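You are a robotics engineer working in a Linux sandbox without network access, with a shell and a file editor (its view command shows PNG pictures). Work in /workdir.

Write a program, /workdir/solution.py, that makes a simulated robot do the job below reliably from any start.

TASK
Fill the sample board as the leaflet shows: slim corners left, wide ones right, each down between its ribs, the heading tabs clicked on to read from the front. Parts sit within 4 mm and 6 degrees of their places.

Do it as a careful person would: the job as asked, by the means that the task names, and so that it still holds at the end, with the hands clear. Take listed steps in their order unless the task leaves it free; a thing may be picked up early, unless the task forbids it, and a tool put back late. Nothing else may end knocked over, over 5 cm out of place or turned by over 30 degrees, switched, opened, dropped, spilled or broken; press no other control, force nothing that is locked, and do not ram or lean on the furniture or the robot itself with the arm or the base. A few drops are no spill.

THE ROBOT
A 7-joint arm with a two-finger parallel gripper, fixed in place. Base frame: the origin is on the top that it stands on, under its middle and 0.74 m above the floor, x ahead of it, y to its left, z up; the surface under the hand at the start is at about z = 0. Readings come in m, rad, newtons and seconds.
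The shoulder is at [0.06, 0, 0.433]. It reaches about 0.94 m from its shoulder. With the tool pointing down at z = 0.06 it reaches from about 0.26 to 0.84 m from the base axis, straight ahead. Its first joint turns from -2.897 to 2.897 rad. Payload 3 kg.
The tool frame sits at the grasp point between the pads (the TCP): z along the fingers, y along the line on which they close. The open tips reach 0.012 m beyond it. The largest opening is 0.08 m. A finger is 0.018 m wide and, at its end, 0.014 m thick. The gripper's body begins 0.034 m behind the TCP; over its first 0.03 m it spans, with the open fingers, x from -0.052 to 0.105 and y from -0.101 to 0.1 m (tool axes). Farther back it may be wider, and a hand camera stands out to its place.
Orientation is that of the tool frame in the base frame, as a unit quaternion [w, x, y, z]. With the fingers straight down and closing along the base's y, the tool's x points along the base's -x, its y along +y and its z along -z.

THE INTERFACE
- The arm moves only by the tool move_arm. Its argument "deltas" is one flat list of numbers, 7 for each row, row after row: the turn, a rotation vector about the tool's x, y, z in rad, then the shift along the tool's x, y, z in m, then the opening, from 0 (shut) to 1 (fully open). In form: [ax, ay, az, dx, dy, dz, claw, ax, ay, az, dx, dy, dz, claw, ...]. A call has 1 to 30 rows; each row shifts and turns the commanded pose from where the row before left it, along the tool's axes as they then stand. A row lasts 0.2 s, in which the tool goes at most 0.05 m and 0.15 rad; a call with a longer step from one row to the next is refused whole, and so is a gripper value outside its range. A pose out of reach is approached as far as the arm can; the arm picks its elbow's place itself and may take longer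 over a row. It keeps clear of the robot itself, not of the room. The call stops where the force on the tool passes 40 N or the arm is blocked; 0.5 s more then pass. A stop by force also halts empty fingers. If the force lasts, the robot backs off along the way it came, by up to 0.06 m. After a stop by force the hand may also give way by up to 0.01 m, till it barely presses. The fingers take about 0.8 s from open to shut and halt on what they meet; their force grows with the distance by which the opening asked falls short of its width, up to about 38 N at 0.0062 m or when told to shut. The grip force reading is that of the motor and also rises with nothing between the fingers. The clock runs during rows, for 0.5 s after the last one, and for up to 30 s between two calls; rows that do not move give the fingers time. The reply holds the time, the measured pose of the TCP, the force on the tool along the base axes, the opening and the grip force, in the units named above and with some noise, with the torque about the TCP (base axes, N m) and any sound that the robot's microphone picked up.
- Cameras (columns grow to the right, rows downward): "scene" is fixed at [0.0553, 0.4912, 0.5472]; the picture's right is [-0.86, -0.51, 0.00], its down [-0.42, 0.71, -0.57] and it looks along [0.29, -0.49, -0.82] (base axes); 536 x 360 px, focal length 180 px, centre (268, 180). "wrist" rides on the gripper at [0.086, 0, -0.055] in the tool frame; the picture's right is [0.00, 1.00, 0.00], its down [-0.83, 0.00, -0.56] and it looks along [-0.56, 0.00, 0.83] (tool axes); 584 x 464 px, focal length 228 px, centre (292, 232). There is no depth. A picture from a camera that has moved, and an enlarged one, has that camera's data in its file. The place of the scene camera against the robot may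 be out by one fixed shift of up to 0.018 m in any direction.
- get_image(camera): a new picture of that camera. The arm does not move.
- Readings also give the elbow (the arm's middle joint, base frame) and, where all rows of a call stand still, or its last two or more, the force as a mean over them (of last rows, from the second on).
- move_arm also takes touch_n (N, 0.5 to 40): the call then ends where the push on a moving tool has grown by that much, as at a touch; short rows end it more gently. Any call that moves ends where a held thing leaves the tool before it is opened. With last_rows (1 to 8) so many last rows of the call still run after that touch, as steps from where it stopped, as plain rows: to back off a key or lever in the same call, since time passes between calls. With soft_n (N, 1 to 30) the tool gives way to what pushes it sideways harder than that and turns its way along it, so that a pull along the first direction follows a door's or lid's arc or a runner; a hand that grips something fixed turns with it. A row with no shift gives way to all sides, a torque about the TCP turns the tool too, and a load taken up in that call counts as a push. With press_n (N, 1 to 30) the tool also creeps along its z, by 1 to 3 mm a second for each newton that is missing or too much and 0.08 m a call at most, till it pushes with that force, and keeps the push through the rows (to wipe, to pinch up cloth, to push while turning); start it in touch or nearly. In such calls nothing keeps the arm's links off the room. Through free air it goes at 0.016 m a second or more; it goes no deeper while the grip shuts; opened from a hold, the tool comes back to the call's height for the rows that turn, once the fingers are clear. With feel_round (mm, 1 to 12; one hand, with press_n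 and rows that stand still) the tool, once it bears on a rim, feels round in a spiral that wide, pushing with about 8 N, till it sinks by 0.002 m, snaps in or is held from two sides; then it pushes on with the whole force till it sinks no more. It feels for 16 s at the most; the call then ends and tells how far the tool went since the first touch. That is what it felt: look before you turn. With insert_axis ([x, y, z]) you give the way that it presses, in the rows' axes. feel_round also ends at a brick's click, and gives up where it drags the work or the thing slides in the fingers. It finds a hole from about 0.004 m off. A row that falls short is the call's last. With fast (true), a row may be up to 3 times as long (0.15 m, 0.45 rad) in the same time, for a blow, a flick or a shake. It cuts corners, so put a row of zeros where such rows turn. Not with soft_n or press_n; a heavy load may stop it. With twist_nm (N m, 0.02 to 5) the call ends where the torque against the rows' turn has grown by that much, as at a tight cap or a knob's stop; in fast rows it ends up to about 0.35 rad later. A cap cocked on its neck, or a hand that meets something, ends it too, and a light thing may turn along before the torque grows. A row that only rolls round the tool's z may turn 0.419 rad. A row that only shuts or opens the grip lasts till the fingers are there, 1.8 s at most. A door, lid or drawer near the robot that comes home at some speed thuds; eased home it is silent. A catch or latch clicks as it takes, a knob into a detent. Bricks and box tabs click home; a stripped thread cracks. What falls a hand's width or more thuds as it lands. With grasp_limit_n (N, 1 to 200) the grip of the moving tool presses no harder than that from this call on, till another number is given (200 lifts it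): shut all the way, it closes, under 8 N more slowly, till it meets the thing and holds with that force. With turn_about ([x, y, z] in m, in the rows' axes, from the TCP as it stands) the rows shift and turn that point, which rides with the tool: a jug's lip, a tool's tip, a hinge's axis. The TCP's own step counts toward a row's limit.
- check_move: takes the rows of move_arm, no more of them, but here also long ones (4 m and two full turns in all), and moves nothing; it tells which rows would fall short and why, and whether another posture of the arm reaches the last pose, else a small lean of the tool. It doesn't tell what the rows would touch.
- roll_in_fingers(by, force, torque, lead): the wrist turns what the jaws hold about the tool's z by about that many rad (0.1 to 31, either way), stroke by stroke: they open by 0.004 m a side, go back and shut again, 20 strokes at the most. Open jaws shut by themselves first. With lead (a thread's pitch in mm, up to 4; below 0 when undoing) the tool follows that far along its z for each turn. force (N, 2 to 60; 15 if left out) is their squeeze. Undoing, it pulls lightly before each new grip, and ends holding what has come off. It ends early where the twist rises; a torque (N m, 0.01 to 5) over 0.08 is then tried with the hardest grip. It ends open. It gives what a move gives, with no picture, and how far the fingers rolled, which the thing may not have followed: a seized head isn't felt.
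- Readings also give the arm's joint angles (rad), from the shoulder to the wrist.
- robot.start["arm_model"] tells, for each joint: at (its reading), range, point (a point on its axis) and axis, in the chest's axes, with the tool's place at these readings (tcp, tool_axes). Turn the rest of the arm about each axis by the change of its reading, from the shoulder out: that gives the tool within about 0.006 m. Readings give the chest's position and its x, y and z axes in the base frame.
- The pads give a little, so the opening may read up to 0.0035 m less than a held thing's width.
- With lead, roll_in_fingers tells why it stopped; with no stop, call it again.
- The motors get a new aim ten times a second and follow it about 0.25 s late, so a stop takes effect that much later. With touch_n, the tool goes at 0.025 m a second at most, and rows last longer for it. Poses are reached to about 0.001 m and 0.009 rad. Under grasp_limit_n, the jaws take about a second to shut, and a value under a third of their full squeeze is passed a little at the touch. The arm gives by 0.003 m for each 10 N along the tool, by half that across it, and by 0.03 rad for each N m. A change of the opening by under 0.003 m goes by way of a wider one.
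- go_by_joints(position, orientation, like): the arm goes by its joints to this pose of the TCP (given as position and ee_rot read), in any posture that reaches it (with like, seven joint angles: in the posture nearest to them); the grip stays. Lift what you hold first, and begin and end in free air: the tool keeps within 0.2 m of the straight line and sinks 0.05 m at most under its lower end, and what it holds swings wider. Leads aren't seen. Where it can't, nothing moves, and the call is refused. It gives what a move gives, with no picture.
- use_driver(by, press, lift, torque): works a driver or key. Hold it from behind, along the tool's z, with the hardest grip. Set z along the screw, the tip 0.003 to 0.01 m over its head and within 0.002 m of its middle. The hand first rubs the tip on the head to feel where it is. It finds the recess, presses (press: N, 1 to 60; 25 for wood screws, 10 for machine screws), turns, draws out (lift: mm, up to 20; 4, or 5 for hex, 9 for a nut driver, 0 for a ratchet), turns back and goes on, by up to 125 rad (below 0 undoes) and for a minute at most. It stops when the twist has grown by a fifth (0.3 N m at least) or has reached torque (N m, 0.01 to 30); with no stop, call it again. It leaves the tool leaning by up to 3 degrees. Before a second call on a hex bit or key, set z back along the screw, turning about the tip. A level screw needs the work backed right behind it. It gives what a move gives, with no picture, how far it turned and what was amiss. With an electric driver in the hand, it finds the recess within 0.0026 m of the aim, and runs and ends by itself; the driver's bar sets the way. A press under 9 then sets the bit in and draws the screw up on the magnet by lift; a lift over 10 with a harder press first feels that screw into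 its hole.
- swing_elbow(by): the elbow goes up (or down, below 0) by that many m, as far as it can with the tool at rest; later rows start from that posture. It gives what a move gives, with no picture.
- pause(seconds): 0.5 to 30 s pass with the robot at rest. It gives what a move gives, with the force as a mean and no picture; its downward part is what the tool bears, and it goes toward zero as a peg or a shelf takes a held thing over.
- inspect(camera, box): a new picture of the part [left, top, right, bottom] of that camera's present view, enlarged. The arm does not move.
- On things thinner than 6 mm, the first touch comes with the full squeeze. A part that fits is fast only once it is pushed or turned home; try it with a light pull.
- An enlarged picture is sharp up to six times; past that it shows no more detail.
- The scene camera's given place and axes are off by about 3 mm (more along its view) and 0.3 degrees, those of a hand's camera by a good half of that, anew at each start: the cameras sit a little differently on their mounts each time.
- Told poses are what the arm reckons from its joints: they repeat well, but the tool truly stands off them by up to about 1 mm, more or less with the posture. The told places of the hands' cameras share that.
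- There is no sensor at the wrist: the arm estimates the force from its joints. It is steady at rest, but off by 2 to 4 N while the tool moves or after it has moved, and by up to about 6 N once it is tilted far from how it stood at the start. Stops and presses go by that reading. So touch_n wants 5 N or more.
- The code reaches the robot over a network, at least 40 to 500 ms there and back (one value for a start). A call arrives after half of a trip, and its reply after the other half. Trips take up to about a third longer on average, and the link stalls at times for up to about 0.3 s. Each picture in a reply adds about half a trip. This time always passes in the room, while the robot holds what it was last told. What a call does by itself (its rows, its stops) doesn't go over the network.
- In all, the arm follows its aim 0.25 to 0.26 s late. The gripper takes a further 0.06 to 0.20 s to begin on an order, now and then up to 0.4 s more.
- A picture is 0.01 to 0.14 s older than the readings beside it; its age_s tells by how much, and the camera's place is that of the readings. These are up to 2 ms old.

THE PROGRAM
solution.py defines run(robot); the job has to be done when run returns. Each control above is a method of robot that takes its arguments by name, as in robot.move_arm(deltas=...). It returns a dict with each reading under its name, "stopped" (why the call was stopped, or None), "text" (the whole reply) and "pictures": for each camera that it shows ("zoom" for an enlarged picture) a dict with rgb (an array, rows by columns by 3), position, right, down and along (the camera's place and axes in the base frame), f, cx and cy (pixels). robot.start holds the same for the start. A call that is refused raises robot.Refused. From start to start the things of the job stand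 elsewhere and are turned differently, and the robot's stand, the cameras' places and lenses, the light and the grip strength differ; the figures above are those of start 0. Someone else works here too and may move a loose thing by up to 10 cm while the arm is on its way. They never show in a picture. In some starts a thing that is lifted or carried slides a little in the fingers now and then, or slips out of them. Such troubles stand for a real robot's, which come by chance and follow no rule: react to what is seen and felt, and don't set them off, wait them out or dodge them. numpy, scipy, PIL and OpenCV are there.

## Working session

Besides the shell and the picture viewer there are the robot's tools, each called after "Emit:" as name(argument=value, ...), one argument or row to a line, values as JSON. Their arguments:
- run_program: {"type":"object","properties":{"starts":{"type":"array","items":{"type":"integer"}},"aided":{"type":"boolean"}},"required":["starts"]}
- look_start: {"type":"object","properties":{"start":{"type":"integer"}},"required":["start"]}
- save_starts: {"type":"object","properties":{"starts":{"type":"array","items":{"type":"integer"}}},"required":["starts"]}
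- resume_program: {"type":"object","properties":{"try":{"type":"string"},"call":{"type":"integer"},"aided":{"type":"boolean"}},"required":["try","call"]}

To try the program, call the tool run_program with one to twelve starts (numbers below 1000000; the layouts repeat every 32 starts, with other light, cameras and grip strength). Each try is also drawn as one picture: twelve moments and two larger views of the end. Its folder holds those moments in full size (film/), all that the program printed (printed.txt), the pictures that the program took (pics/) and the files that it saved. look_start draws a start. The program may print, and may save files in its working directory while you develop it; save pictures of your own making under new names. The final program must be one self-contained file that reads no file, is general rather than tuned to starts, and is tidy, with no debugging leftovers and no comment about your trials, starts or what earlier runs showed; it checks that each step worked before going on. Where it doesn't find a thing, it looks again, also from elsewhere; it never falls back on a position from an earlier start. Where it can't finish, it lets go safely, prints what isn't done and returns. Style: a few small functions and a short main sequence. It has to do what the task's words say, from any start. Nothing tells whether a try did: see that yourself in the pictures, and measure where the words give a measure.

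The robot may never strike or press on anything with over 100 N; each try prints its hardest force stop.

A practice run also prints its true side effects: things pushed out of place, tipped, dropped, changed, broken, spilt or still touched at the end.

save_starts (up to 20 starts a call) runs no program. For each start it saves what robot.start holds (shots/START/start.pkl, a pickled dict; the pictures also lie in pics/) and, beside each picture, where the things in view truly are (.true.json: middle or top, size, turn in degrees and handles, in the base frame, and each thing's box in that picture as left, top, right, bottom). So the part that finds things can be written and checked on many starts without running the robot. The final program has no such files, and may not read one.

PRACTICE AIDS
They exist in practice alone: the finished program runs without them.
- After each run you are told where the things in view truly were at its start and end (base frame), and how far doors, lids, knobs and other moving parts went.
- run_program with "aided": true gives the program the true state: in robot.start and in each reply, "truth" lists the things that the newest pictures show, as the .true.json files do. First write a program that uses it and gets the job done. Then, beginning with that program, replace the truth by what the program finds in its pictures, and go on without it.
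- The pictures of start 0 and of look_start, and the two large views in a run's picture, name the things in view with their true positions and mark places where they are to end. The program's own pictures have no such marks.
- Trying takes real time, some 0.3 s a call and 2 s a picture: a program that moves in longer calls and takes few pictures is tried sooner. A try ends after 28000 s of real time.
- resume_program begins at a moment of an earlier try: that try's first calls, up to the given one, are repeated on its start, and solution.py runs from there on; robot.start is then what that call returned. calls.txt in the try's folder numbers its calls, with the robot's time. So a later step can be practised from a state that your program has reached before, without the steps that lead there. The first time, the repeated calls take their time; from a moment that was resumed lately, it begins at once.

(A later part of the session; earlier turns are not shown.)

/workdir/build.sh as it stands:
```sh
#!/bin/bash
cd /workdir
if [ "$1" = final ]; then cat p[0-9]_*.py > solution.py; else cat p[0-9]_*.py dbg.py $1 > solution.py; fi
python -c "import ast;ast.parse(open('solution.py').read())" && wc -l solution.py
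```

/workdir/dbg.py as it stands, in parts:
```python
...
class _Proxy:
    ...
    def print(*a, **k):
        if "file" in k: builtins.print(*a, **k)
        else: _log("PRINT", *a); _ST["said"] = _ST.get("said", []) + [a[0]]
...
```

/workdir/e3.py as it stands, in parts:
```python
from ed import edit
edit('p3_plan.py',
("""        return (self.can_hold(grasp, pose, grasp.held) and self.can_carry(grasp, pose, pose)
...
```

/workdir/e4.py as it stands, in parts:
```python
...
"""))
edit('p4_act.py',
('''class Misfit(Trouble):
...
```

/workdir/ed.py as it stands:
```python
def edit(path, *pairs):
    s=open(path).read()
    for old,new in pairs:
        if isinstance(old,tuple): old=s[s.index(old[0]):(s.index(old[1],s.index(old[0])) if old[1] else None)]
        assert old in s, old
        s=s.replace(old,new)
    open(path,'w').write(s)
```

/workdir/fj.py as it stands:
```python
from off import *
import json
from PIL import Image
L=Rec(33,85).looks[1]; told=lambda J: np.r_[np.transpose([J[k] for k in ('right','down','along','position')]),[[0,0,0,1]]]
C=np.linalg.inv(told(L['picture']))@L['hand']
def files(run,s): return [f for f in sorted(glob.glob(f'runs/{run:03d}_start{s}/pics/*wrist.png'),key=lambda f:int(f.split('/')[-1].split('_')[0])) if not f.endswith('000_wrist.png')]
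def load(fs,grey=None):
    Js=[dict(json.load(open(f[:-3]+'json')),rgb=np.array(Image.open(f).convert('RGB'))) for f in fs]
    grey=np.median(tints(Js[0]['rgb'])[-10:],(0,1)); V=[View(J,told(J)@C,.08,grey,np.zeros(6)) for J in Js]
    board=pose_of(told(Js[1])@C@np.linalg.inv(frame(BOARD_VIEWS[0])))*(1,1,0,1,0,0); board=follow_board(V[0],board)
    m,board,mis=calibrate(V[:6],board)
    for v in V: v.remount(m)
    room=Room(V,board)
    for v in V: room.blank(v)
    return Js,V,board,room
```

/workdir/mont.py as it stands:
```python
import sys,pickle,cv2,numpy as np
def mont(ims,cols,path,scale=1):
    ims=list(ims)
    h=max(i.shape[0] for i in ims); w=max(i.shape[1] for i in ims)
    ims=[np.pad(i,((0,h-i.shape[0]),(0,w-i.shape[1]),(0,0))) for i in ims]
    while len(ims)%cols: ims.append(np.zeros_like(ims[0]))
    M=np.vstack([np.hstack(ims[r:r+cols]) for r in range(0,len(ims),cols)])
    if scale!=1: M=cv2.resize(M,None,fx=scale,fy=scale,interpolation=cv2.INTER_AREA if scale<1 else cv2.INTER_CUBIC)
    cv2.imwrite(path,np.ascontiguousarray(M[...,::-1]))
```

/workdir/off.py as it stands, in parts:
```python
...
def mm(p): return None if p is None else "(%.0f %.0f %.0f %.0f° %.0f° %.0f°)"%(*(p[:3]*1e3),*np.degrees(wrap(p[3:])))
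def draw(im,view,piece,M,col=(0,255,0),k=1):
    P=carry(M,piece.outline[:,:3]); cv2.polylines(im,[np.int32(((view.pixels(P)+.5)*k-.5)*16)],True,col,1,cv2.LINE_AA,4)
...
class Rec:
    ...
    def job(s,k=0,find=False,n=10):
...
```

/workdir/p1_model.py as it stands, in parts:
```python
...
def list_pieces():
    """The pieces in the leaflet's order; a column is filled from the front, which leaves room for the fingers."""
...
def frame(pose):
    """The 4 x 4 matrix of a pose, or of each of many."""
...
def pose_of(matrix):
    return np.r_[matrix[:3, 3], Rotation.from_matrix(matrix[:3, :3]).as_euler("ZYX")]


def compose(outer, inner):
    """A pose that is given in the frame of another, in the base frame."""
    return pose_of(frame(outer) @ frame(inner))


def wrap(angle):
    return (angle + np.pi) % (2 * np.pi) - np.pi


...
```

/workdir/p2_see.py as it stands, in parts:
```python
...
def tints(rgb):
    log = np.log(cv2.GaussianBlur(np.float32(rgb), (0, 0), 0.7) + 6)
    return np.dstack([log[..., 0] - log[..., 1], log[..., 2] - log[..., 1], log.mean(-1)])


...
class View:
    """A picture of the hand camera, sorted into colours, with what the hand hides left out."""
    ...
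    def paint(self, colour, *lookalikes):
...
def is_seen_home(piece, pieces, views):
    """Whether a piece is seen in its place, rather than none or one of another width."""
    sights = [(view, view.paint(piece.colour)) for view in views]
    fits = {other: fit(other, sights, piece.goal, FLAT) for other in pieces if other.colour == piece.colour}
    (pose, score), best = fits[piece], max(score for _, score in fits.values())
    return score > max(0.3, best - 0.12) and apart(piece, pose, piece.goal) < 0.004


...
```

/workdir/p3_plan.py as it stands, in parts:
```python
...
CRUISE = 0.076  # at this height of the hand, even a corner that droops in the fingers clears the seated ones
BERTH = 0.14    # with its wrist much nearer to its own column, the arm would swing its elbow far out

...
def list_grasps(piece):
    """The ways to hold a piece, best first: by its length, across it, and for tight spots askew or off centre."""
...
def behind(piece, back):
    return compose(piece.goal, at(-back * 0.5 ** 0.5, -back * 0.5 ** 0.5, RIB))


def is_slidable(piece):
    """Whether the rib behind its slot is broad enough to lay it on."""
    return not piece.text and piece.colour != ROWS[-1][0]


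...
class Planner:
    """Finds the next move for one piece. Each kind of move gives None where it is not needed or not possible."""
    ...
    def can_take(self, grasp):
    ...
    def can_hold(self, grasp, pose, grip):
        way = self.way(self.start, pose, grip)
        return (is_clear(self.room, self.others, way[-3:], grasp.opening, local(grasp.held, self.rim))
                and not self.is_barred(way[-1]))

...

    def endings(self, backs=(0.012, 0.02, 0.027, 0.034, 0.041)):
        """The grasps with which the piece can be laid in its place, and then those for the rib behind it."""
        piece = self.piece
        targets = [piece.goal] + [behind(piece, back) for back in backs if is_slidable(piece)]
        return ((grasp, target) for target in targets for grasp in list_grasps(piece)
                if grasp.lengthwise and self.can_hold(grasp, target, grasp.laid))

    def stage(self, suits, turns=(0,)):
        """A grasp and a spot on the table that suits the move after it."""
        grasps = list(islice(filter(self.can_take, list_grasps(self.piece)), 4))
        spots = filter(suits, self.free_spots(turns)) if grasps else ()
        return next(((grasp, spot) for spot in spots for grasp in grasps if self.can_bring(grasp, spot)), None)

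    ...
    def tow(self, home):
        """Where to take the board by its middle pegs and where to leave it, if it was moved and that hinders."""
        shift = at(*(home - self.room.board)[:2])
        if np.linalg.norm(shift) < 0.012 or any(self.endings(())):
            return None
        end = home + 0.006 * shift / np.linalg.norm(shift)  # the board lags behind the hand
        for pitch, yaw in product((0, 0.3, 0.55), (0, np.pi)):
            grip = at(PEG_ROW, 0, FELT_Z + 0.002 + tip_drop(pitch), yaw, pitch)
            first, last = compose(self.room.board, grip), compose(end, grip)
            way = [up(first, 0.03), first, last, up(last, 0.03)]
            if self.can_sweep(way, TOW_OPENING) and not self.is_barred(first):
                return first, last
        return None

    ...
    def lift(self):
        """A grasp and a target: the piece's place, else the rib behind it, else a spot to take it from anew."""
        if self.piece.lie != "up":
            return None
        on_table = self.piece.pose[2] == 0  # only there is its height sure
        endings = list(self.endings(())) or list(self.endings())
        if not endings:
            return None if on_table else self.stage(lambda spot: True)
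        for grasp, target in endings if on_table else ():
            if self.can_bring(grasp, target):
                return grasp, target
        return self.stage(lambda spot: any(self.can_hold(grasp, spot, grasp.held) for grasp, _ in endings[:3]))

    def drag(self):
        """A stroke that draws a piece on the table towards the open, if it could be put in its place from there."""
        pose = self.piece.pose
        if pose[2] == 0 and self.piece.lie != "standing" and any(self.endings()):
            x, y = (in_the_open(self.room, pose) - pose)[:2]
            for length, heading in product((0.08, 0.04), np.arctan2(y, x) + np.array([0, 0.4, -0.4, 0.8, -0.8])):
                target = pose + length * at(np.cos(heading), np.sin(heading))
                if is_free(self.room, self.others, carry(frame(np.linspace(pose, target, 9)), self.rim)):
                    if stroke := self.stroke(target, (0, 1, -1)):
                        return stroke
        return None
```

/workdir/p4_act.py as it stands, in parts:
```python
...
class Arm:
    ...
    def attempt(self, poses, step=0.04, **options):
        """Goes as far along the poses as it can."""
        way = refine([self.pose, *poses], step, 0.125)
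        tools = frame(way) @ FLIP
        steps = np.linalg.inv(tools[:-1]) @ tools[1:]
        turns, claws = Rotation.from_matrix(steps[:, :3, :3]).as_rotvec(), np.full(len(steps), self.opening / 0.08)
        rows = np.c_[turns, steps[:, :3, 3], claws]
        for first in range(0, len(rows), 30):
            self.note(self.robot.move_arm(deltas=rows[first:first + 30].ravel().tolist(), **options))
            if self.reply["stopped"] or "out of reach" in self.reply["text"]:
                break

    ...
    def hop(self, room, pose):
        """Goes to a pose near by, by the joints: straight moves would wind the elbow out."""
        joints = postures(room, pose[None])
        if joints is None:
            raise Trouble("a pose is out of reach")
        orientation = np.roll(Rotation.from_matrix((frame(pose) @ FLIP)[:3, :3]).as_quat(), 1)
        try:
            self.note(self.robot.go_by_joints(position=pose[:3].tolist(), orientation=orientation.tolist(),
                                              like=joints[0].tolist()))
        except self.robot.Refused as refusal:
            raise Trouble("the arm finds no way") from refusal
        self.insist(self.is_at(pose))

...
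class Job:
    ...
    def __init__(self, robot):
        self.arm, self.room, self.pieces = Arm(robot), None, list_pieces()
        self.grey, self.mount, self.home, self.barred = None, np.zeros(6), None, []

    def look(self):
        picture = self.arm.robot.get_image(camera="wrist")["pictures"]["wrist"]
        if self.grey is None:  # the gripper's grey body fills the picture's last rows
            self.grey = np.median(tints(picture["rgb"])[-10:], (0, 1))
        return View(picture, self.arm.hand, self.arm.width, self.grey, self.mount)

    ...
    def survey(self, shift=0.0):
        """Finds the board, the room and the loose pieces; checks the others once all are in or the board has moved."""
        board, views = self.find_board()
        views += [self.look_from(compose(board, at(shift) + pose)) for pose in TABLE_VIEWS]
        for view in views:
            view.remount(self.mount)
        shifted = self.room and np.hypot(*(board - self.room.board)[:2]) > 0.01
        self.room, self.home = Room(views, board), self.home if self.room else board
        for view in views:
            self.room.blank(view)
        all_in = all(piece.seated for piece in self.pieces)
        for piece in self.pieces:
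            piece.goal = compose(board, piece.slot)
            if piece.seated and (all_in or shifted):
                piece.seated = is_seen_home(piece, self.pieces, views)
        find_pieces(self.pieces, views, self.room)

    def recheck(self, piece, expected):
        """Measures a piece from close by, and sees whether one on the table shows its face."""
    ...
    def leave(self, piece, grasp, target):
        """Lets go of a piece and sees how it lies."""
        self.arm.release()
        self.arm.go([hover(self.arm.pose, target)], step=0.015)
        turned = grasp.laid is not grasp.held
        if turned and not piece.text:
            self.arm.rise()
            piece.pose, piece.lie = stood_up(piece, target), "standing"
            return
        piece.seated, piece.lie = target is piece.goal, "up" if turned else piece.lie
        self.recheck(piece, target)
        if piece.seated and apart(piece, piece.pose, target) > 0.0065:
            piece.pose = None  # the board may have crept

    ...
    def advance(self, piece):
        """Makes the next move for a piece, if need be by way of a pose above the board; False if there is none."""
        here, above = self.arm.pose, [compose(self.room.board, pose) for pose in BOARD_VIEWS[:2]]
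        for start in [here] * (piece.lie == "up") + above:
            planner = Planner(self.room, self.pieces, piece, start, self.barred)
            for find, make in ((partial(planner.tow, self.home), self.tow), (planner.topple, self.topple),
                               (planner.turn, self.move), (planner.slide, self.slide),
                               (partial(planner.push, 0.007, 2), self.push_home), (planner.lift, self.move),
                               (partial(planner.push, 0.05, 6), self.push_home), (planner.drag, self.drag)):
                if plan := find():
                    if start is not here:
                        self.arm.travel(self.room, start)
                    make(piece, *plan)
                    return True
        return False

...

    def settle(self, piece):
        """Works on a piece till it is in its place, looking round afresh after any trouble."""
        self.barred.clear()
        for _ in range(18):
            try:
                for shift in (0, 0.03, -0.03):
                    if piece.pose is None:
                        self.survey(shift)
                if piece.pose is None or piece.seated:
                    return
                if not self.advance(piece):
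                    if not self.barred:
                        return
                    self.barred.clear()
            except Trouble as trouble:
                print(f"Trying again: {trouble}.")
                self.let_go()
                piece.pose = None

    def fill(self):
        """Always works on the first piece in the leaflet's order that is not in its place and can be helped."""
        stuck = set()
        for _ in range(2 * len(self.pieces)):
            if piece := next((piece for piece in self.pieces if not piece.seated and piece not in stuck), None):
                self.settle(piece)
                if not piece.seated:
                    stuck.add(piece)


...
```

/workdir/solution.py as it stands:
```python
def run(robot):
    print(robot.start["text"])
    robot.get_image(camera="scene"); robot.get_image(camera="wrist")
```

View /workdir/v/a.png

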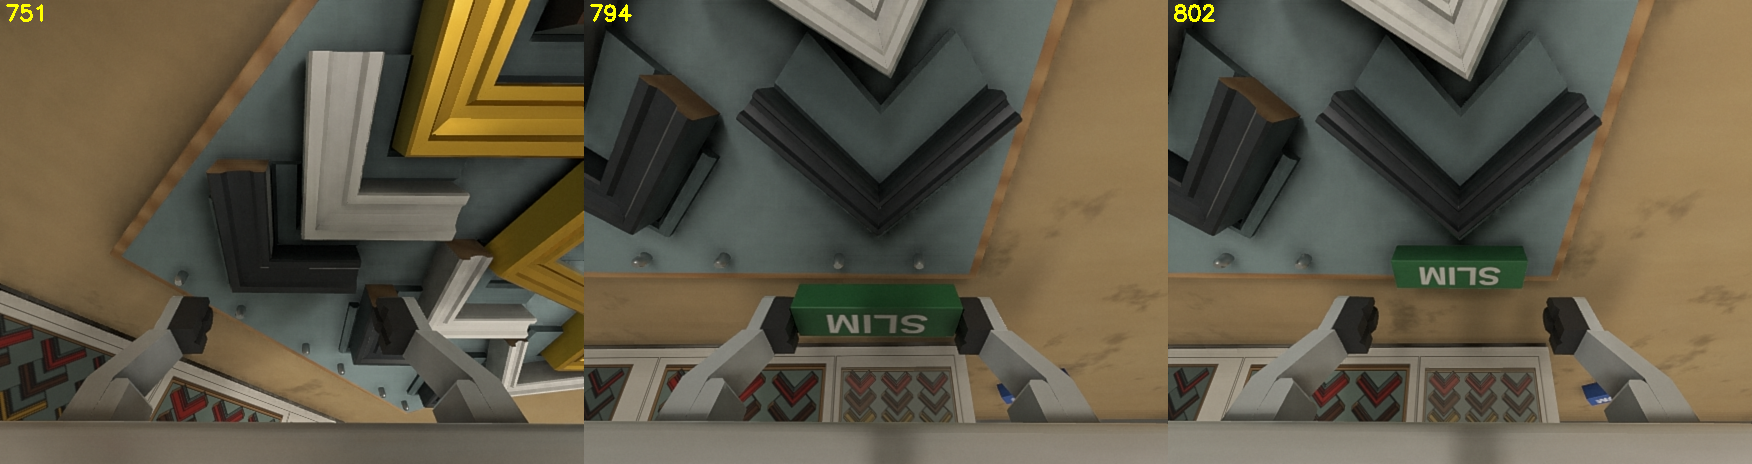

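```bash
cd /workdir && python3 - <<'E'
from fj import *
fs=files(57,4813); calls=[l.split() for l in open('runs/057_start4813/calls.txt')]; gi=[c for c in calls if c[3]=='get_image']
ims=[]
for f,c in zip(fs,gi):
    if 640<float(c[1])<1005:
        im=cv2.resize(np.array(Image.open(f).convert('RGB')),None,fx=.5,fy=.5,interpolation=cv2.INTER_AREA); cv2.putText(im,f.split('/')[-1].split('_')[0]+' c'+c[0]+' '+c[1],(5,15),0,.5,(255,255,0),1); ims.append(im)
mont(ims,6,'v/a.png')
E
```

```text
(no output)
```

View /workdir/v/a.png

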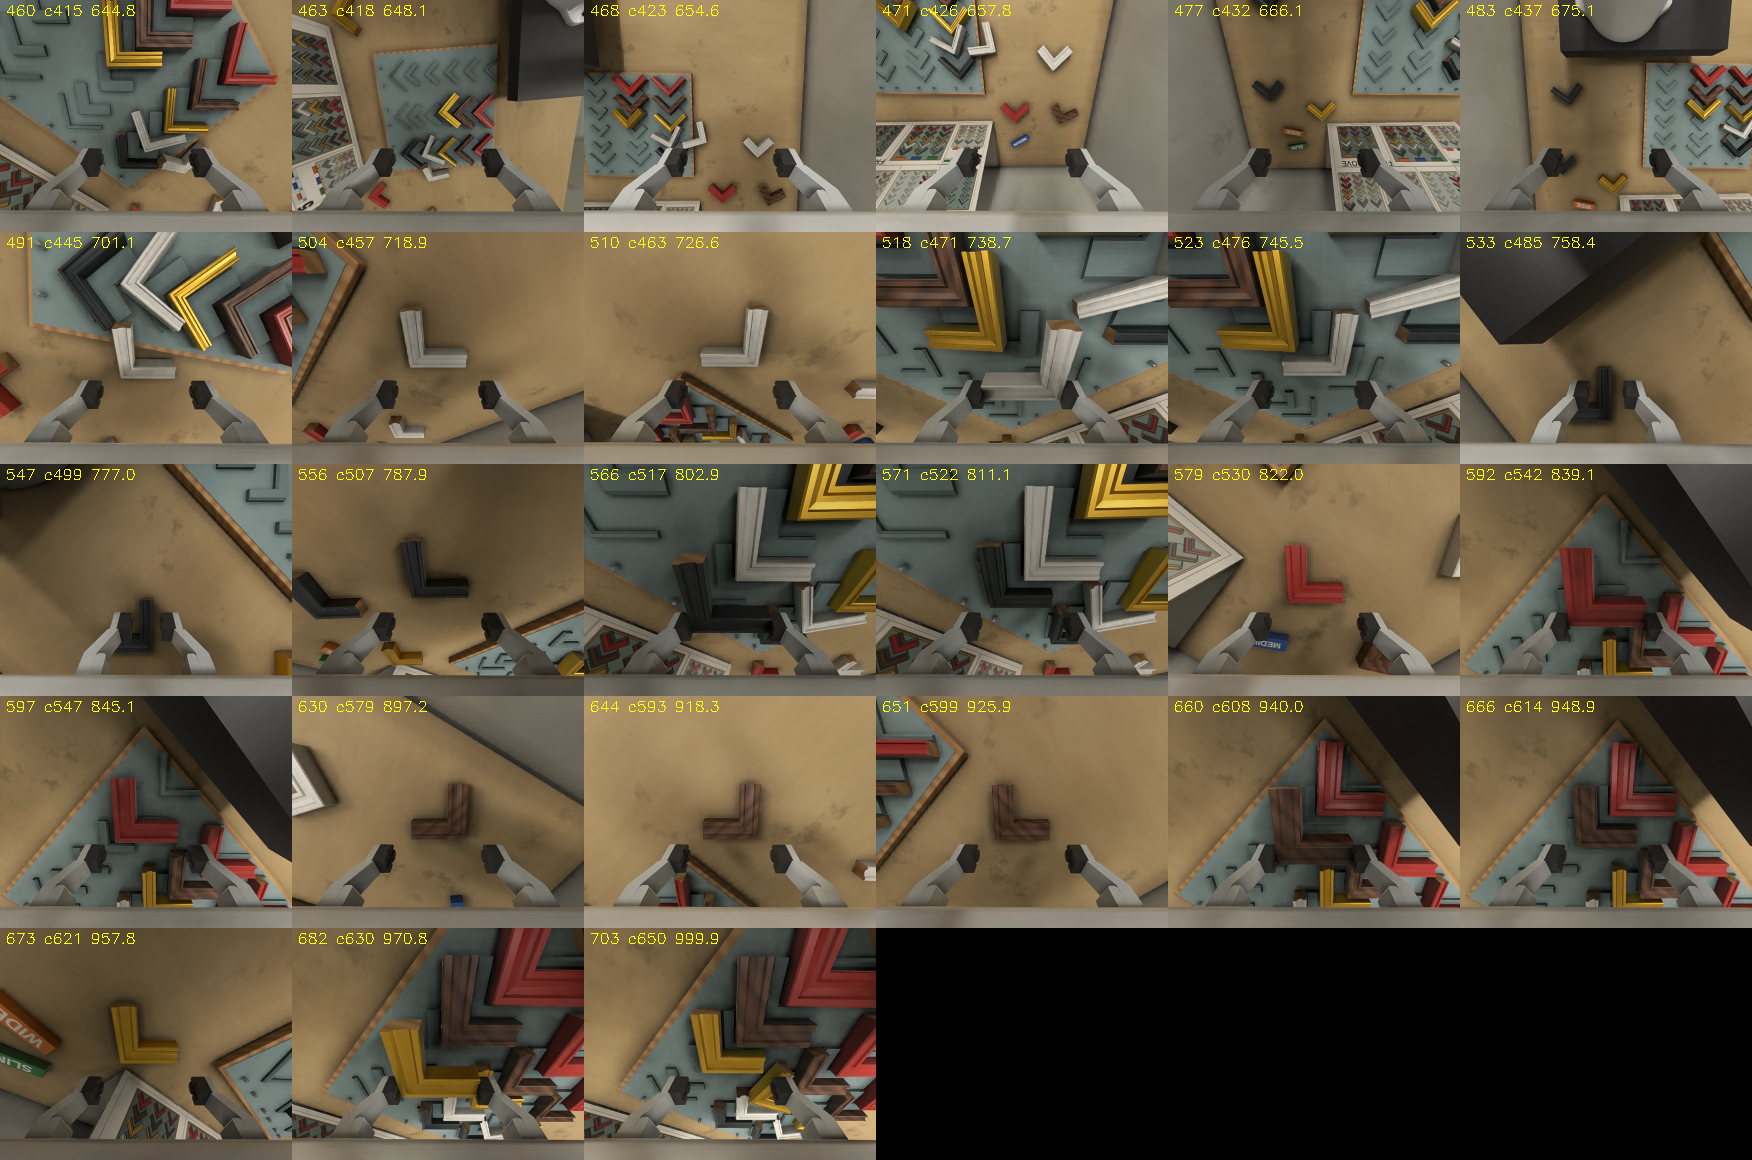

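```bash
cd /workdir && python3 - <<'E'
from fj import *
ims=[]
for n in [673,682,703]:
    im=np.array(Image.open(f'runs/057_start4813/pics/{n}_wrist.png').convert('RGB')); cv2.putText(im,str(n),(5,20),0,.7,(255,255,0),2); ims.append(im)
    J=json.load(open(f'runs/057_start4813/pics/{n}_wrist.json')); print(n,mm(pose_of(told(J)@C)))
mont(ims,3,'v/a.png')
E
sed -n 621,652p runs/057_start4813/calls.txt | sed 's/go_by_joints/j/;s/move_arm/M/;s/get_image/I/' | tr '\n' ';'; sed -n 140,200p p1_model.py
```

```text
673 (510 -2 60 48° 0° 0°)
682 (282 152 60 44° 0° 0°)
703 (282 151 60 44° -0° 0°)
621 957.8 s I;622 960.6 s M;623 962.4 s M;624 963.8 s M;625 965.0 s j;626 966.5 s j;627 967.9 s j;628 969.0 s j;629 970.5 s j;630 970.8 s I;631 972.6 s M;632 974.0 s M;633 975.6 s M;634 977.1 s M;635 978.7 s M;636 980.2 s M;637 981.8 s M;638 983.4 s M;639 984.9 s M;640 986.5 s M;641 988.0 s M;642 989.6 s M;643 991.1 s M;644 992.7 s M;645 994.2 s M;646 995.8 s M;647 997.5 s M;648 998.7 s M;649 999.6 s M;650 999.9 s I;651 1002.0 s j;652 1003.1 s j;def top_of(piece, pose):
    return carry(frame(pose), piece.outline[:, :3])


def rim_points(piece):
    """Points along the lower and the upper edge of a piece."""
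    ring = np.linspace(piece.outline[:, :2], np.roll(piece.outline[:, :2], -1, 0), 9).reshape(-1, 2)
    return np.r_[np.c_[ring, np.full(len(ring), 0.002)], np.c_[ring, np.full(len(ring), THICKNESS)]]


def apart(piece, pose, other):
    """How far a piece moves sideways, at the most, from one pose to another."""
    return np.linalg.norm((top_of(piece, pose) - top_of(piece, other))[:, :2], axis=1).max()


def lattice(box, step):
    """Points that fill a box, which is given by its range along each axis."""
    axes = [np.linspace(low, high, int(np.ceil((high - low) / step)) + 1) for low, high in box]
    return np.stack(np.meshgrid(*axes, indexing="ij"), -1).reshape(-1, len(box))


def fingers(opening):
    """Boxes round the tips and the shanks of both fingers."""
    gap = opening / 2
    return [box for s in (1, -1) for box in (
        ((-0.009, 0.009), sorted((s * gap, s * (gap + 0.014))), (-0.012, 0.007)),
        ((-0.011, 0.011), sorted((s * (gap + 0.003), s * (gap + 0.028))), (0.012, 0.04)))]
```

View /workdir/v/a.png

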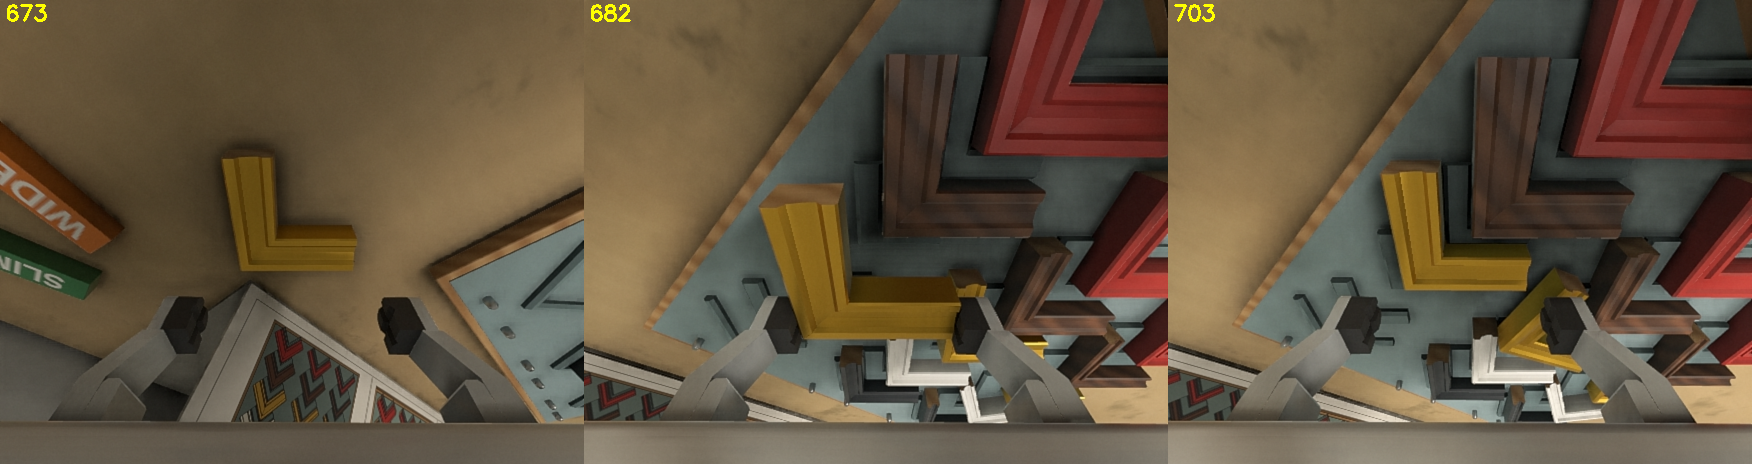

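```bash
cd /workdir && cat > x_seat.py <<'E'

def run(robot):
    arm = Arm(robot); arm.opening = 0
    def say(tag):
        T = robot.get_image(camera="wrist").get("truth") or []
        print(tag, np.round(arm.pose[:3] * 1e3, 1), "w%.1f" % (arm.width * 1e3), np.round(arm.reply["wrist_force"]), (arm.reply["stopped"] or "")[:30], [l for l in arm.reply["text"].split("\n") if l.startswith(("stops", "heard"))],
              [(t["name"][:8], np.round(np.array(t["centre"]) * 1e3).astype(int).tolist(), round(t["yaw"]), round(t["tilt"])) for t in T if t["name"].startswith(("medium gold", "wide gold", "sample board")) and "leaf" not in t["name"]])
    say("start")
E
./build.sh x_seat.py
```

```text
1410 solution.py
```

Emit:
resume_program(
  try="057_start4813",
  call=634,
  aided=true,
)

```text
start 4813: the program ran to its end; ended at 978 s after 1 calls; force stops 0; side effects: sb medium gold is still touched; sb wide gold is still touched; picture: runs/060_start4813/film.png
truly, at the start (base frame, m): sample board middle [0.303, 0.242, 0.011], turned -91.0 degrees; slim black corner sample middle [0.223, -0.014, 0.009], turned -95.0 degrees; slim white corner sample middle [0.373, 0.486, 0.009], turned -92.0 degrees; slim gold corner sample middle [0.335, -0.16, 0.009], turned -111.0 degrees; slim brown corner sample middle [0.278, 0.607, 0.009], turned -66.0 degrees; slim red corner sample middle [0.443, 0.483, 0.009], turned -87.0 degrees; medium black corner sample middle [0.228, -0.148, 0.009], turned -81.0 degrees; medium white corner sample middle [0.279, 0.483, 0.009], turned -98.0 degrees; medium gold corner sample middle [0.441, 0.607, 0.009], turned -90.0 degrees; medium brown corner sample middle [0.441, -0.016, 0.009], turned -89.0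 degrees; medium red corner sample middle [0.371, -0.013, 0.009], turned -94.0 degrees; wide black corner sample middle [0.443, -0.174, 0.009], turned -88.0 degrees; wide white corner sample middle [0.369, 0.608, 0.009], turned -92.0 degrees; wide gold corner sample middle [0.509, -0.017, 0.009], turned -87.0 degrees; wide brown corner sample middle [0.533, 0.651, 0.009], turned -108.0 degrees; wide red corner sample middle [0.522, 0.497, 0.009], turned -91.0 degrees
truly, at the end (base frame, m): sample board middle [0.302, 0.244, 0.011], turned -91.0 degrees; slim black corner sample middle [0.39, 0.351, 0.023], turned -91.0 degrees; slim white corner sample middle [0.333, 0.346, 0.027], turned -73.0 degrees; slim gold corner sample middle [0.288, 0.353, 0.023], turned -91.0 degrees; slim brown corner sample middle [0.238, 0.353, 0.023], turned -91.0 degrees; slim red corner sample middle [0.186, 0.355, 0.023], turned -91.0 degrees; medium black corner sample middle [0.386, 0.243, 0.023], turned -91.0 degrees; medium white corner sample middle [0.336, 0.244, 0.023], turned -91.0 degrees; medium gold corner sample middle [0.276, 0.236, 0.027], turned -90.0 degrees; medium brown corner sample middle [0.235, 0.246, 0.023], turned -91.0 degrees; medium red corner sample middle [0.183, 0.247, 0.023], turned -91.0 degrees; wide white corner sample middle [0.369, 0.608, 0.009], turned -92.0 degrees; wide gold corner sample middle [0.283, 0.136, 0.033], turned -90.0 degrees; wide brown corner sample middle [0.231, 0.137, 0.023], turned -91.0 degrees; wide red corner sample middle [0.179, 0.138, 0.023], turned -92.0 degrees; blue heading tab middle [0.628, 0.511, 0.007], turned -58.0 degrees
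start [283.8 151.1  42.6] w65.1 [ 0. -3. 10.]  [] [('sample b', [302, 244, 11], -91, 0), ('medium g', [276, 236, 27], -90, 6), ('wide gol', [283, 136, 33], -90, 0)]
```

```bash
cd /workdir && cat > t81.py <<'E'
from fj import *
fs=files(57,4813); num=[int(f.split('/')[-1].split('_')[0]) for f in fs]; k=num.index(483)
Js,V,b,room=load(fs[k-9:k+1]); P={p.name:p for p in list_pieces()}; print(mm(b))
m=np.linalg.inv(V[0].told)@V[0].camera; mount=np.r_[m[:3,3],Rotation.from_matrix(m[:3,:3]).as_rotvec()]
grey=np.median(tints(Js[0]['rgb'])[-10:],(0,1))
for p in P.values(): p.goal=compose(b,p.slot)
print('survey',[n for n,p in P.items() if not p.text and not is_seen_home(p,list(P.values()),V)])
ims=[]
for n in num[k-14:k-9]+[518,523,566,571,592,597,660,666,682]:
    f=fs[num.index(n)]; J=dict(json.load(open(f[:-3]+'json')),rgb=np.array(Image.open(f).convert('RGB'))); v=View(J,told(J)@C,.08,grey,mount)
    im=J['rgb'].copy()
    for name in ('medium gold corner','medium brown corner','medium white corner'): draw(im,v,P[name],frame(P[name].goal))
    cv2.putText(im,str(n),(5,20),0,.7,(255,255,0),2)
    if n in (523,571,597,660,666,682): ims.append(im)
mont(ims,3,'v/a.png')
E
python3 t81.py
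```

```text
(303 244 0 -1° 0° 0°)
survey ['slim white corner', 'medium gold corner', 'medium white corner', 'medium black corner', 'wide red corner', 'wide brown corner', 'wide gold corner', 'wide white corner', 'wide black corner']
```

View /workdir/v/a.png

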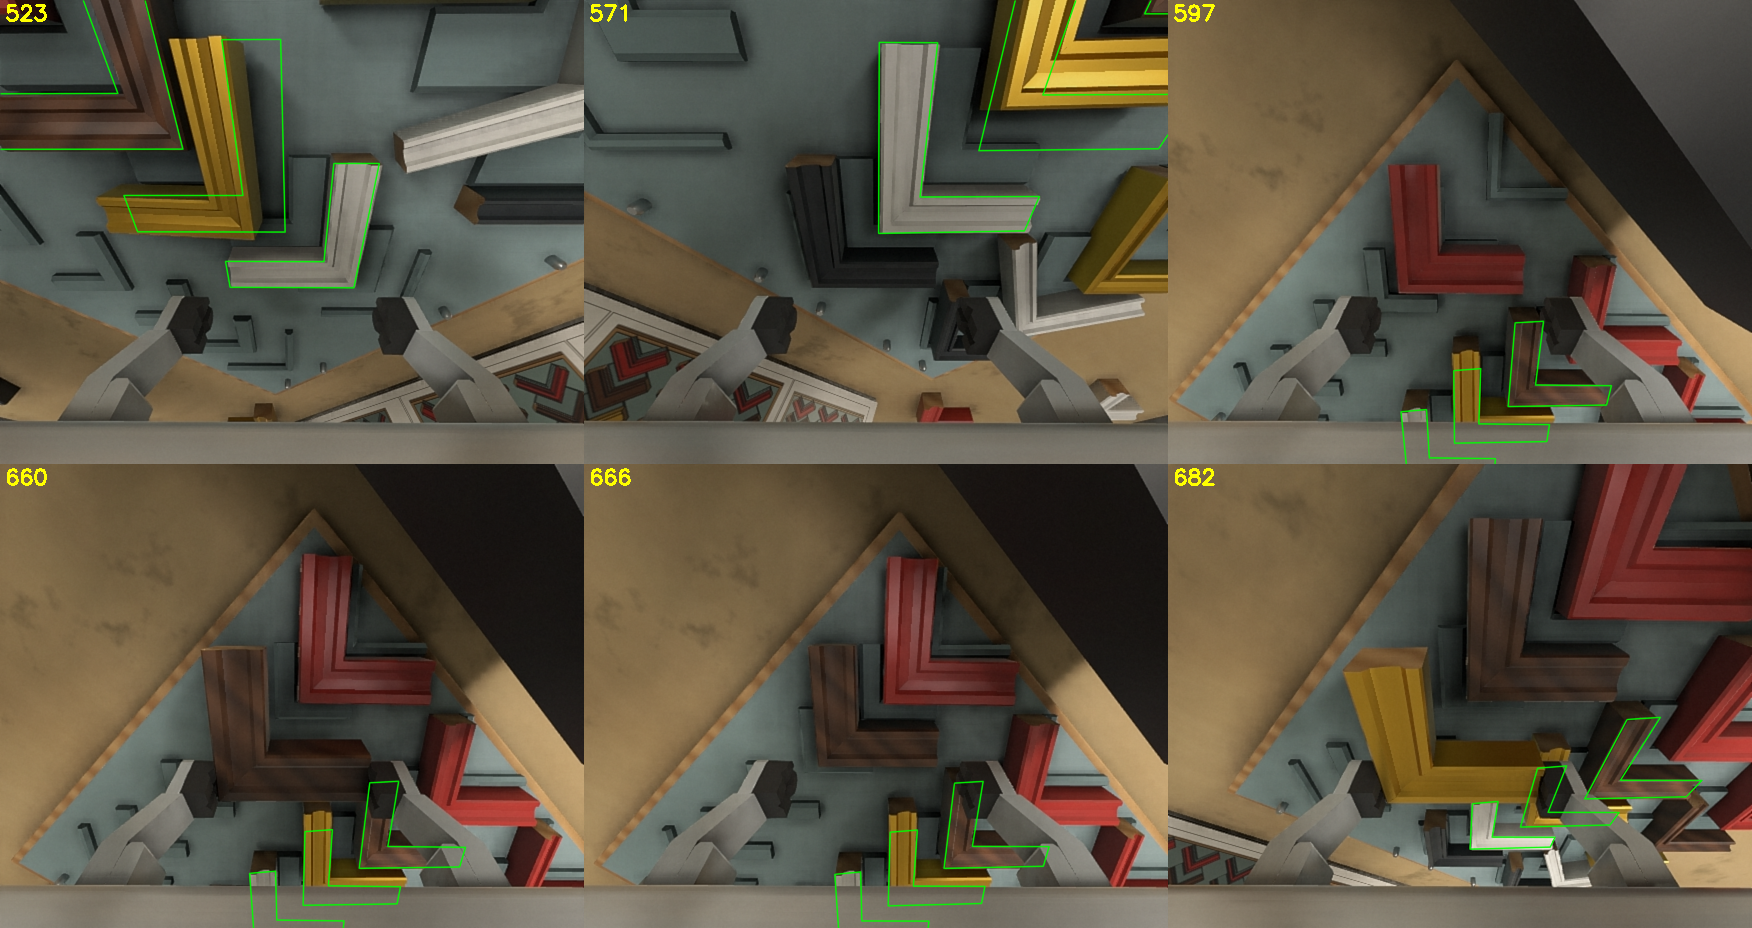

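```bash
cd /workdir && nproc && cat > t82.py <<'E'
from off import *
from multiprocessing import Pool
def true(piece,truth):
    name = piece.colour + " heading tab" if piece.text else piece.name + " sample"
    for t in truth or []:
        if t["name"] == name:
            a = np.radians(t["yaw"] + 90); c = np.array(t["centre"]); tilt = np.radians(t["tilt"])
            if piece.text: return at(c[0], c[1], c[2] - .007, wrap(a - np.pi / 2), tilt)
            return at(*(c[:2] + np.array([np.cos(a), np.sin(a)]) * (.0467 + .707 * piece.width) / 2), c[2] - .009, wrap(a + .75 * np.pi), tilt)
def one(d):
    run,start=int(d[5:8]),int(d.split('start')[1].split('/')[0]); out=[]; n=0
    try: R=Rec(run,start)
    except Exception as e: return d,0,[]
    for k,S in enumerate(R.surveys):
        if not any(S.get('seated',[0])) or all(S['seated']): continue
        try: job=R.job(k)
        except Exception as e: continue
        truth=[t for i in job.ids for t in (R.looks[i]['truth'] or [])]
        for p in job.pieces:
            if p.seated:
                n+=1
                if not is_seen_home(p,job.pieces,job.views):
                    T=true(p,truth); sights=[(v,v.paint(p.colour)) for v in job.views]
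                    fits={o.name[:4]:fit(o,sights,p.goal,FLAT) for o in job.pieces if o.colour==p.colour}
                    q,sc=fits[p.name[:4]]
                    out.append(f'{d[5:-8]} k{k} {p.name} true {None if T is None else mm(T-p.goal)} fit {mm(q-p.goal)} '+' '.join('%s %.2f'%(a,b[1]) for a,b in fits.items()))
    return d,n,out
if __name__=='__main__':
    ds=[d for d in sorted(glob.glob('runs/*/rec.pkl')) if int(d[5:8])>=20]
    N=0
    with Pool(4) as pool:
        for d,n,out in pool.imap(one,ds):
            N+=n
            for o in out: print(o,flush=True)
    print(len(ds),N)
E
OMP_NUM_THREADS=1 timeout 560 python3 t82.py
```

```text
2
021_start22 k11 slim tab true None fit (-3 0 0 3° 0° 0°) slim 0.75
021_start22 k15 slim tab true None fit (-3 -0 0 3° 0° 0°) slim 0.73
028_start3 k2 medium white corner true (1 -0 0 0° 0° 0°) fit (3 -2 0 1° 0° 0°) slim 0.53 medi 0.58 wide 0.61
033_start85 k1 slim gold corner true (-9 -105 0 0° 0° 0°) fit (1 1 0 -1° 0° 0°) slim 0.39 medi 0.48 wide 0.70
033_start85 k1 medium gold corner true (-9 -106 0 -1° 0° 0°) fit (2 0 0 0° 0° 0°) slim 0.83 medi 0.58 wide 0.35
033_start85 k1 wide gold corner true (21 217 5 0° 0° 0°) fit (3 0 0 -2° 0° 0°) slim 0.48 medi 0.77 wide 0.57
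033_start85 k2 slim gold corner true (-9 -106 0 0° 0° 0°) fit (1 1 0 -1° 0° 0°) slim 0.39 medi 0.48 wide 0.70
033_start85 k2 medium gold corner true (-8 -106 0 -1° 0° 0°) fit (2 -1 0 -0° 0° 0°) slim 0.83 medi 0.58 wide 0.35
66 1637
```

```bash
cd /workdir && ls /tmp/lay | head -3; cat t75.py | head -40
```

```text
0.pkl
1.pkl
10.pkl
from t59 import *
cases=[json.loads(l) for f in sys.argv[1:] for l in open(f) if 'true' not in l]
for l,i,pose,ok,log,t in cases:
    room,P,p=case(l,i,pose)
    x,y,_=local(room.axes,top_of(p,np.array(pose))).T
    print(l,p.name,np.round(pose[:4],3),log,t,'#back %.0f left %.0f right %.0f leaf %.0f'%tuple(1e3*np.array([room.back-x.max(),room.left-y.max(),y.min()-room.right,max(y.min()-room.sides[1],room.sides[0]-y.max(),room.foot-x.max())])),flush=True)
```

```bash
cd /workdir && cat t59.py; cat > t83.py <<'E'
from off import *
from multiprocessing import Pool
def one(l):
    room,P=pickle.load(open(f'/tmp/lay/{l}.pkl','rb'))[:2]; out=''
    P=list_pieces()
    for p in P: p.goal=compose(room.board,p.slot)
    start=compose(room.board,BOARD_VIEWS[0])
    def ways(pl,ts): return any(g.lengthwise and pl.can_hold(g,t,g.laid) for t in ts for g in list_grasps(pl.piece))
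    for i,p in enumerate(P[:15]):
        for q in P: q.pose=q.goal
        pl=Planner(room,P,p,start,[]); bk=[behind(p,b) for b in (0.012, 0.02, 0.027, 0.034, 0.041) if is_slidable(p)]
        c='D' if ways(pl,[p.goal]) else 'B' if ways(pl,bk) else 'F' if ways(pl,[up(p.goal,.014)]) else ''
        if not c:
            c='-'
            for k in range(i+1,i//5*5+5):
                P[k].pose=None; pl=Planner(room,P,p,start,[])
                if ways(pl,[p.goal]+bk): c=str(k-i); break
        for q in P: q.pose=q.goal
        pl=Planner(room,P,p,start,[]); t=any(pl.can_take(g) for g in list_grasps(p)[:200])
        out+=c+('' if t else "'")+(' ' if i%5==4 else '')
    return l,out
with Pool(2) as pool:
    for r in pool.imap(one,range(32)): print(*r,flush=True)
E
OMP_NUM_THREADS=1 timeout 560 python3 t83.py
```

```text
from off import *
import os,json
# t59.py PART N [near]: a piece is moved up to 10 cm; is there a plan to the end?
def is_possible(room,P,p,pose):
    pts=carry(frame(pose),rim_points(p)); x,y,_=local(room.axes,pts).T
    if x.max()>room.back-.003 or y.max()>room.left-.003 or y.min()<room.right+.003 or x.min()<room.front+.02: return False
    if ((x>room.foot-.003)&(y>room.sides[0]-.003)&(y<room.sides[1]+.003)).any(): return False
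    if (np.abs(local(room.board,pts)[:,:2])<FELT_HALF+RIM+.003).all(1).any(): return False
    if ((pts[:,0]<.06)&(pts[:,1]>-.133)&(pts[:,1]<.22)).any(): return False
    return all(np.linalg.norm(pts[:,None]-carry(frame(q.pose),rim_points(q)),axis=-1).min()>.008 and np.linalg.norm(pts.mean(0)-carry(frame(q.pose),rim_points(q)).mean(0))>.02 for q in P if q is not p)
def solve(room,P,p,start):
    log=[]
    for k in range(6):
        kind,plan=next_move(room,P,p,start)
        log.append(kind)
        if kind is None: return False,log
        if kind=='slide': return True,log
        if kind=='lift':
            g,T=plan; start=hover(compose(T,g.laid),T); p.pose=T
            if T is p.goal: return True,log
        else: p.pose=p.pose+plan[1]-plan[0]; p.pose[2]=0; p.pose[4:]=0; start=compose(room.board,TABLE_VIEWS[3])
    return False,log
def next_move(room,P,p,start):
    for k,s in enumerate([start]+[compose(room.board,BOARD_VIEWS[k]) for k in (0,1)]):
        pl=Planner(room,P,p,s,[])
        for kind in ('slide','lift','drag'):
            if plan:=getattr(pl,kind)():
                return kind,plan
    return None,None
def middle(p,pose): return carry(frame(pose),rim_points(p)).mean(0)
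def case(l,i,pose):
    room,P=pickle.load(open(f'/tmp/lay/{l}.pkl','rb'))
    for q in P[:i]: q.pose,q.seated=q.goal,True
    if pose is not None: P[i].pose=np.array(pose)
    return room,P,P[i]
if __name__=='__main__':
    rng=np.random.default_rng(int(sys.argv[1])); L=sorted(int(f[:-4]) for f in os.listdir('/tmp/lay'))
    for n in range(int(sys.argv[2])):
        l,i=int(rng.choice(L)),int(rng.integers(18)); room,P,p=case(l,i,None)
        for _ in range(200):
            a=rng.uniform(0,7); pose=p.pose+at(yaw=rng.uniform(-.4,.4)); pose[:2]+=(middle(p,p.pose)-middle(p,pose))[:2]+rng.uniform(.05,.1)*np.array([np.cos(a),np.sin(a)])
            if is_possible(room,P,p,pose): break
        else: continue
        p.pose=pose; t0=time.time(); ok,log=solve(room,P,p,compose(room.board,TABLE_VIEWS[3]))
        print(json.dumps([l,i,pose.round(4).tolist(),ok,log,round(time.time()-t0,1)]),flush=True)
0 DDDDF FF'F'F'D FF'F'F'D 
1 DDDDF 1'F'F'F'D 1'F'F'F'D 
2 DDDDD FF'F'F'D FF'F'F'D 
3 DDDDD FF'F'F'D F'F'F'F'D 
4 DDDDD F'F'F'F'D' 1'F'F'F'D 
5 DDDDD FF'F'F'D FF'F'F'D 
6 DDDDF F'F'F'F'D 1'F'F'F'D 
7 DDDDD FF'F'F'D FF'F'F'D 
8 DDDDF FF'F'F'D FF'F'F'D 
9 DDDDF F'F'F'F'D 1'F'F'F'D 
10 DDDDD FF'F'F'F' 1'F'F'F'D 
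11 DDDDF F'F'F'F'D F'F'F'F'D 
12 DDDDF FF'F'F'F' FF'F'F'D 
13 DDDDD F'F'F'F'D 1'F'F'F'D 
14 DDDDF FF'F'F'D FF'F'F'D 
15 DDDDF FF'F'F'D FF'F'F'D 
16 DDDDD FF'F'F'D FF'F'F'D 
17 DDDDF F'F'F'F'D 1'F'F'F'D 
18 DDDDD FF'F'F'D FF'F'F'D 
19 DDDDF F'F'F'F'D 1'F'F'F'D 
20 DDDDD F'F'F'F'D 1'F'F'F'D 
21 DDDDF FF'F'F'D 1'F'F'F'D 
22 DDDDF FF'F'F'D 1'F'F'F'D 
23 DDDDD F'F'F'F'D 1'F'F'F'D 
24 DDDDD FF'F'F'D 1'F'F'F'D 
25 DDDDF FF'F'F'D F'F'F'F'D 
26 DDDDD FF'F'F'D' FF'F'F'D 
27 DDDDD FF'F'F'D 1'F'F'F'D 
28 DDDDF FF'F'F'D FF'F'F'D 
29 DDDDF F'F'F'F'D F'F'F'F'D 
30 DDDDF 1'F'F'F'D 1'F'F'F'D 
31 DDDDD FF'F'F'D FF'F'F'D 
```

```bash
cd /workdir && python3 - <<'E'
from ed import edit
edit('p3_plan.py',
('''BERTH = 0.14 ''','''FALL = 0.014    # with a corner this high over its slot, the fingers still clear the seated ones round it
BERTH = 0.14 '''),
('''    def endings(self, backs=(0.012, 0.02, 0.027, 0.034, 0.041)):
        """The grasps with which the piece can be laid in its place, and then those for the rib behind it."""
        piece = self.piece
        targets = [piece.goal] + [behind(piece, back) for back in backs if is_slidable(piece)]
        return ((grasp, target) for target in targets for grasp in list_grasps(piece)
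                if grasp.lengthwise and self.can_hold(grasp, target, grasp.laid))
''','''    def layings(self, targets):
        return [(grasp, target) for target in targets for grasp in list_grasps(self.piece)
                if grasp.lengthwise and self.can_hold(grasp, target, grasp.laid)]

    def endings(self):
        """The grasps and targets that put the piece in its place, else on the rib behind it, else just over it."""
        piece = self.piece
        on_rib = [behind(piece, back) for back in (0.012, 0.02, 0.027, 0.034, 0.041) if is_slidable(piece)]
        over = [] if piece.text else [up(piece.goal, FALL)]
        return self.layings([piece.goal]) or self.layings(on_rib) or self.layings(over)
'''),
('''or any(self.endings(())):''','''or self.layings([self.piece.goal]):'''),
('''        """A grasp and a target: the piece's place, else the rib behind it, else a spot to take it from anew."""
        if self.piece.lie != "up":
            return None
        on_table = self.piece.pose[2] == 0  # only there is its height sure
        endings = list(self.endings(())) or list(self.endings())
        if not endings:
            return None if on_table else self.stage(lambda spot: True)
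        for grasp, target in endings if on_table else ():
''','''        """A grasp and a target: one of the endings, else a spot to take the piece from anew."""
        endings = self.endings() if self.piece.lie == "up" else []
        if not endings:
            return None
        for grasp, target in endings if self.piece.pose[2] == 0 else ():  # only on the table is its height sure
'''),
('''    def drag(self):''','''    def set_aside(self):
        """A move that gets a piece off the board, where it would be in the way of others."""
        return self.stage(lambda spot: True) if self.piece.lie == "up" and self.piece.pose[2] != 0 else None

    def drag(self):'''),
('''and any(self.endings()):''','''and self.endings():'''),
)
edit('p4_act.py',
('''        self.grey, self.mount, self.home, self.barred = None, np.zeros(6), None, []
''','''        self.grey, self.mount, self.home, self.barred, self.stuck = None, np.zeros(6), None, [], set()
'''),
('''        """Finds the board, the room and the loose pieces; checks the others once all are in or the board has moved."""''',
 '''        """Finds the board, the room and the loose pieces, and checks that the others are still in their places."""'''),
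('''        shifted = self.room and np.hypot(*(board - self.room.board)[:2]) > 0.01
''',''),
('''        all_in = all(piece.seated for piece in self.pieces)
''',''),
('''            if piece.seated and (all_in or shifted):
                piece.seated = is_seen_home(piece, self.pieces, views)
''','''            piece.seated = piece.seated and is_seen_home(piece, self.pieces, views)
'''),
('''        self.recheck(piece, target)
''','''        self.recheck(piece, piece.goal if target[2] > FELT_Z + 2 * RIB else target)
'''),
('''                               (partial(planner.push, 0.05, 6), self.push_home), (planner.drag, self.drag)):''',
 '''                               (partial(planner.push, 0.05, 6), self.push_home), (planner.set_aside, self.move),
                               (planner.drag, self.drag)):'''),
('''    def settle(self, piece):
        """Works on a piece till it is in its place, looking round afresh after any trouble."""''',
'''    def next_piece(self):
        """The first piece in the leaflet's order that is not in its place and can be helped."""
        return next((piece for piece in self.pieces if not piece.seated and piece not in self.stuck), None)

    def settle(self, piece):
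        """Works on a piece as long as it is the next one, looking round afresh after any trouble."""'''),
('''                if piece.pose is None or piece.seated:''','''                if piece.pose is None or piece is not self.next_piece():'''),
('''        """Always works on the first piece in the leaflet's order that is not in its place and can be helped."""
        stuck = set()
        for _ in range(2 * len(self.pieces)):
            if piece := next((piece for piece in self.pieces if not piece.seated and piece not in stuck), None):
                self.settle(piece)
                if not piece.seated:
                    stuck.add(piece)
''','''        self.stuck.clear()
        for _ in range(3 * len(self.pieces)):
            if piece := self.next_piece():
                self.settle(piece)
                if piece is self.next_piece():
                    self.stuck.add(piece)
'''),
)
E
cat x_mixed.py | head -40; cat sl.sh e.sh
```

```text
def spot_board(view): return at(0.308, 0.287, 0, np.radians(-5))
_lp = list_pieces
def list_pieces():
    ps = _lp()
    for p in ps: p.seated = True
    return ps
#!/bin/bash
# sl.sh RUN START FROM TO : part of a log
awk -v a=$3 -v b=$4 '{n=substr($1,2)+0; if(n>=a&&n<=b)print}' runs/$(printf %03d $1)_start$2/log.txt | sed -E "s/\{'position.*\]\} /{} /; s/ +/ /g" | cut -c1-${5:-200}
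#!/bin/bash
r=$1; shift
for s in "$@"; do echo "== $s"; ./lg.sh $r $s 400 | grep -vE "CAL|changed by as much|filled" | sed -E 's/ F \[.* t[0-9]+ / /; s/([0-9])\.[0-9]([ °,)]|\])/\1\2/g; s/ \(the readings.*//; s/; the commanded.*//' | cut -c1-150| head -24; done
```

```bash
cd /workdir && cat > x_hem.py <<'E'

def spot_board(view): return at(0.302, 0.244, 0, np.radians(-1.5))
_lp = list_pieces
def list_pieces():
    ps = _lp()
    for p in ps: p.seated = True
    return ps
E
./build.sh x_hem.py; awk 'length>120' p[0-9]_*.py
```

```text
1416 solution.py
```

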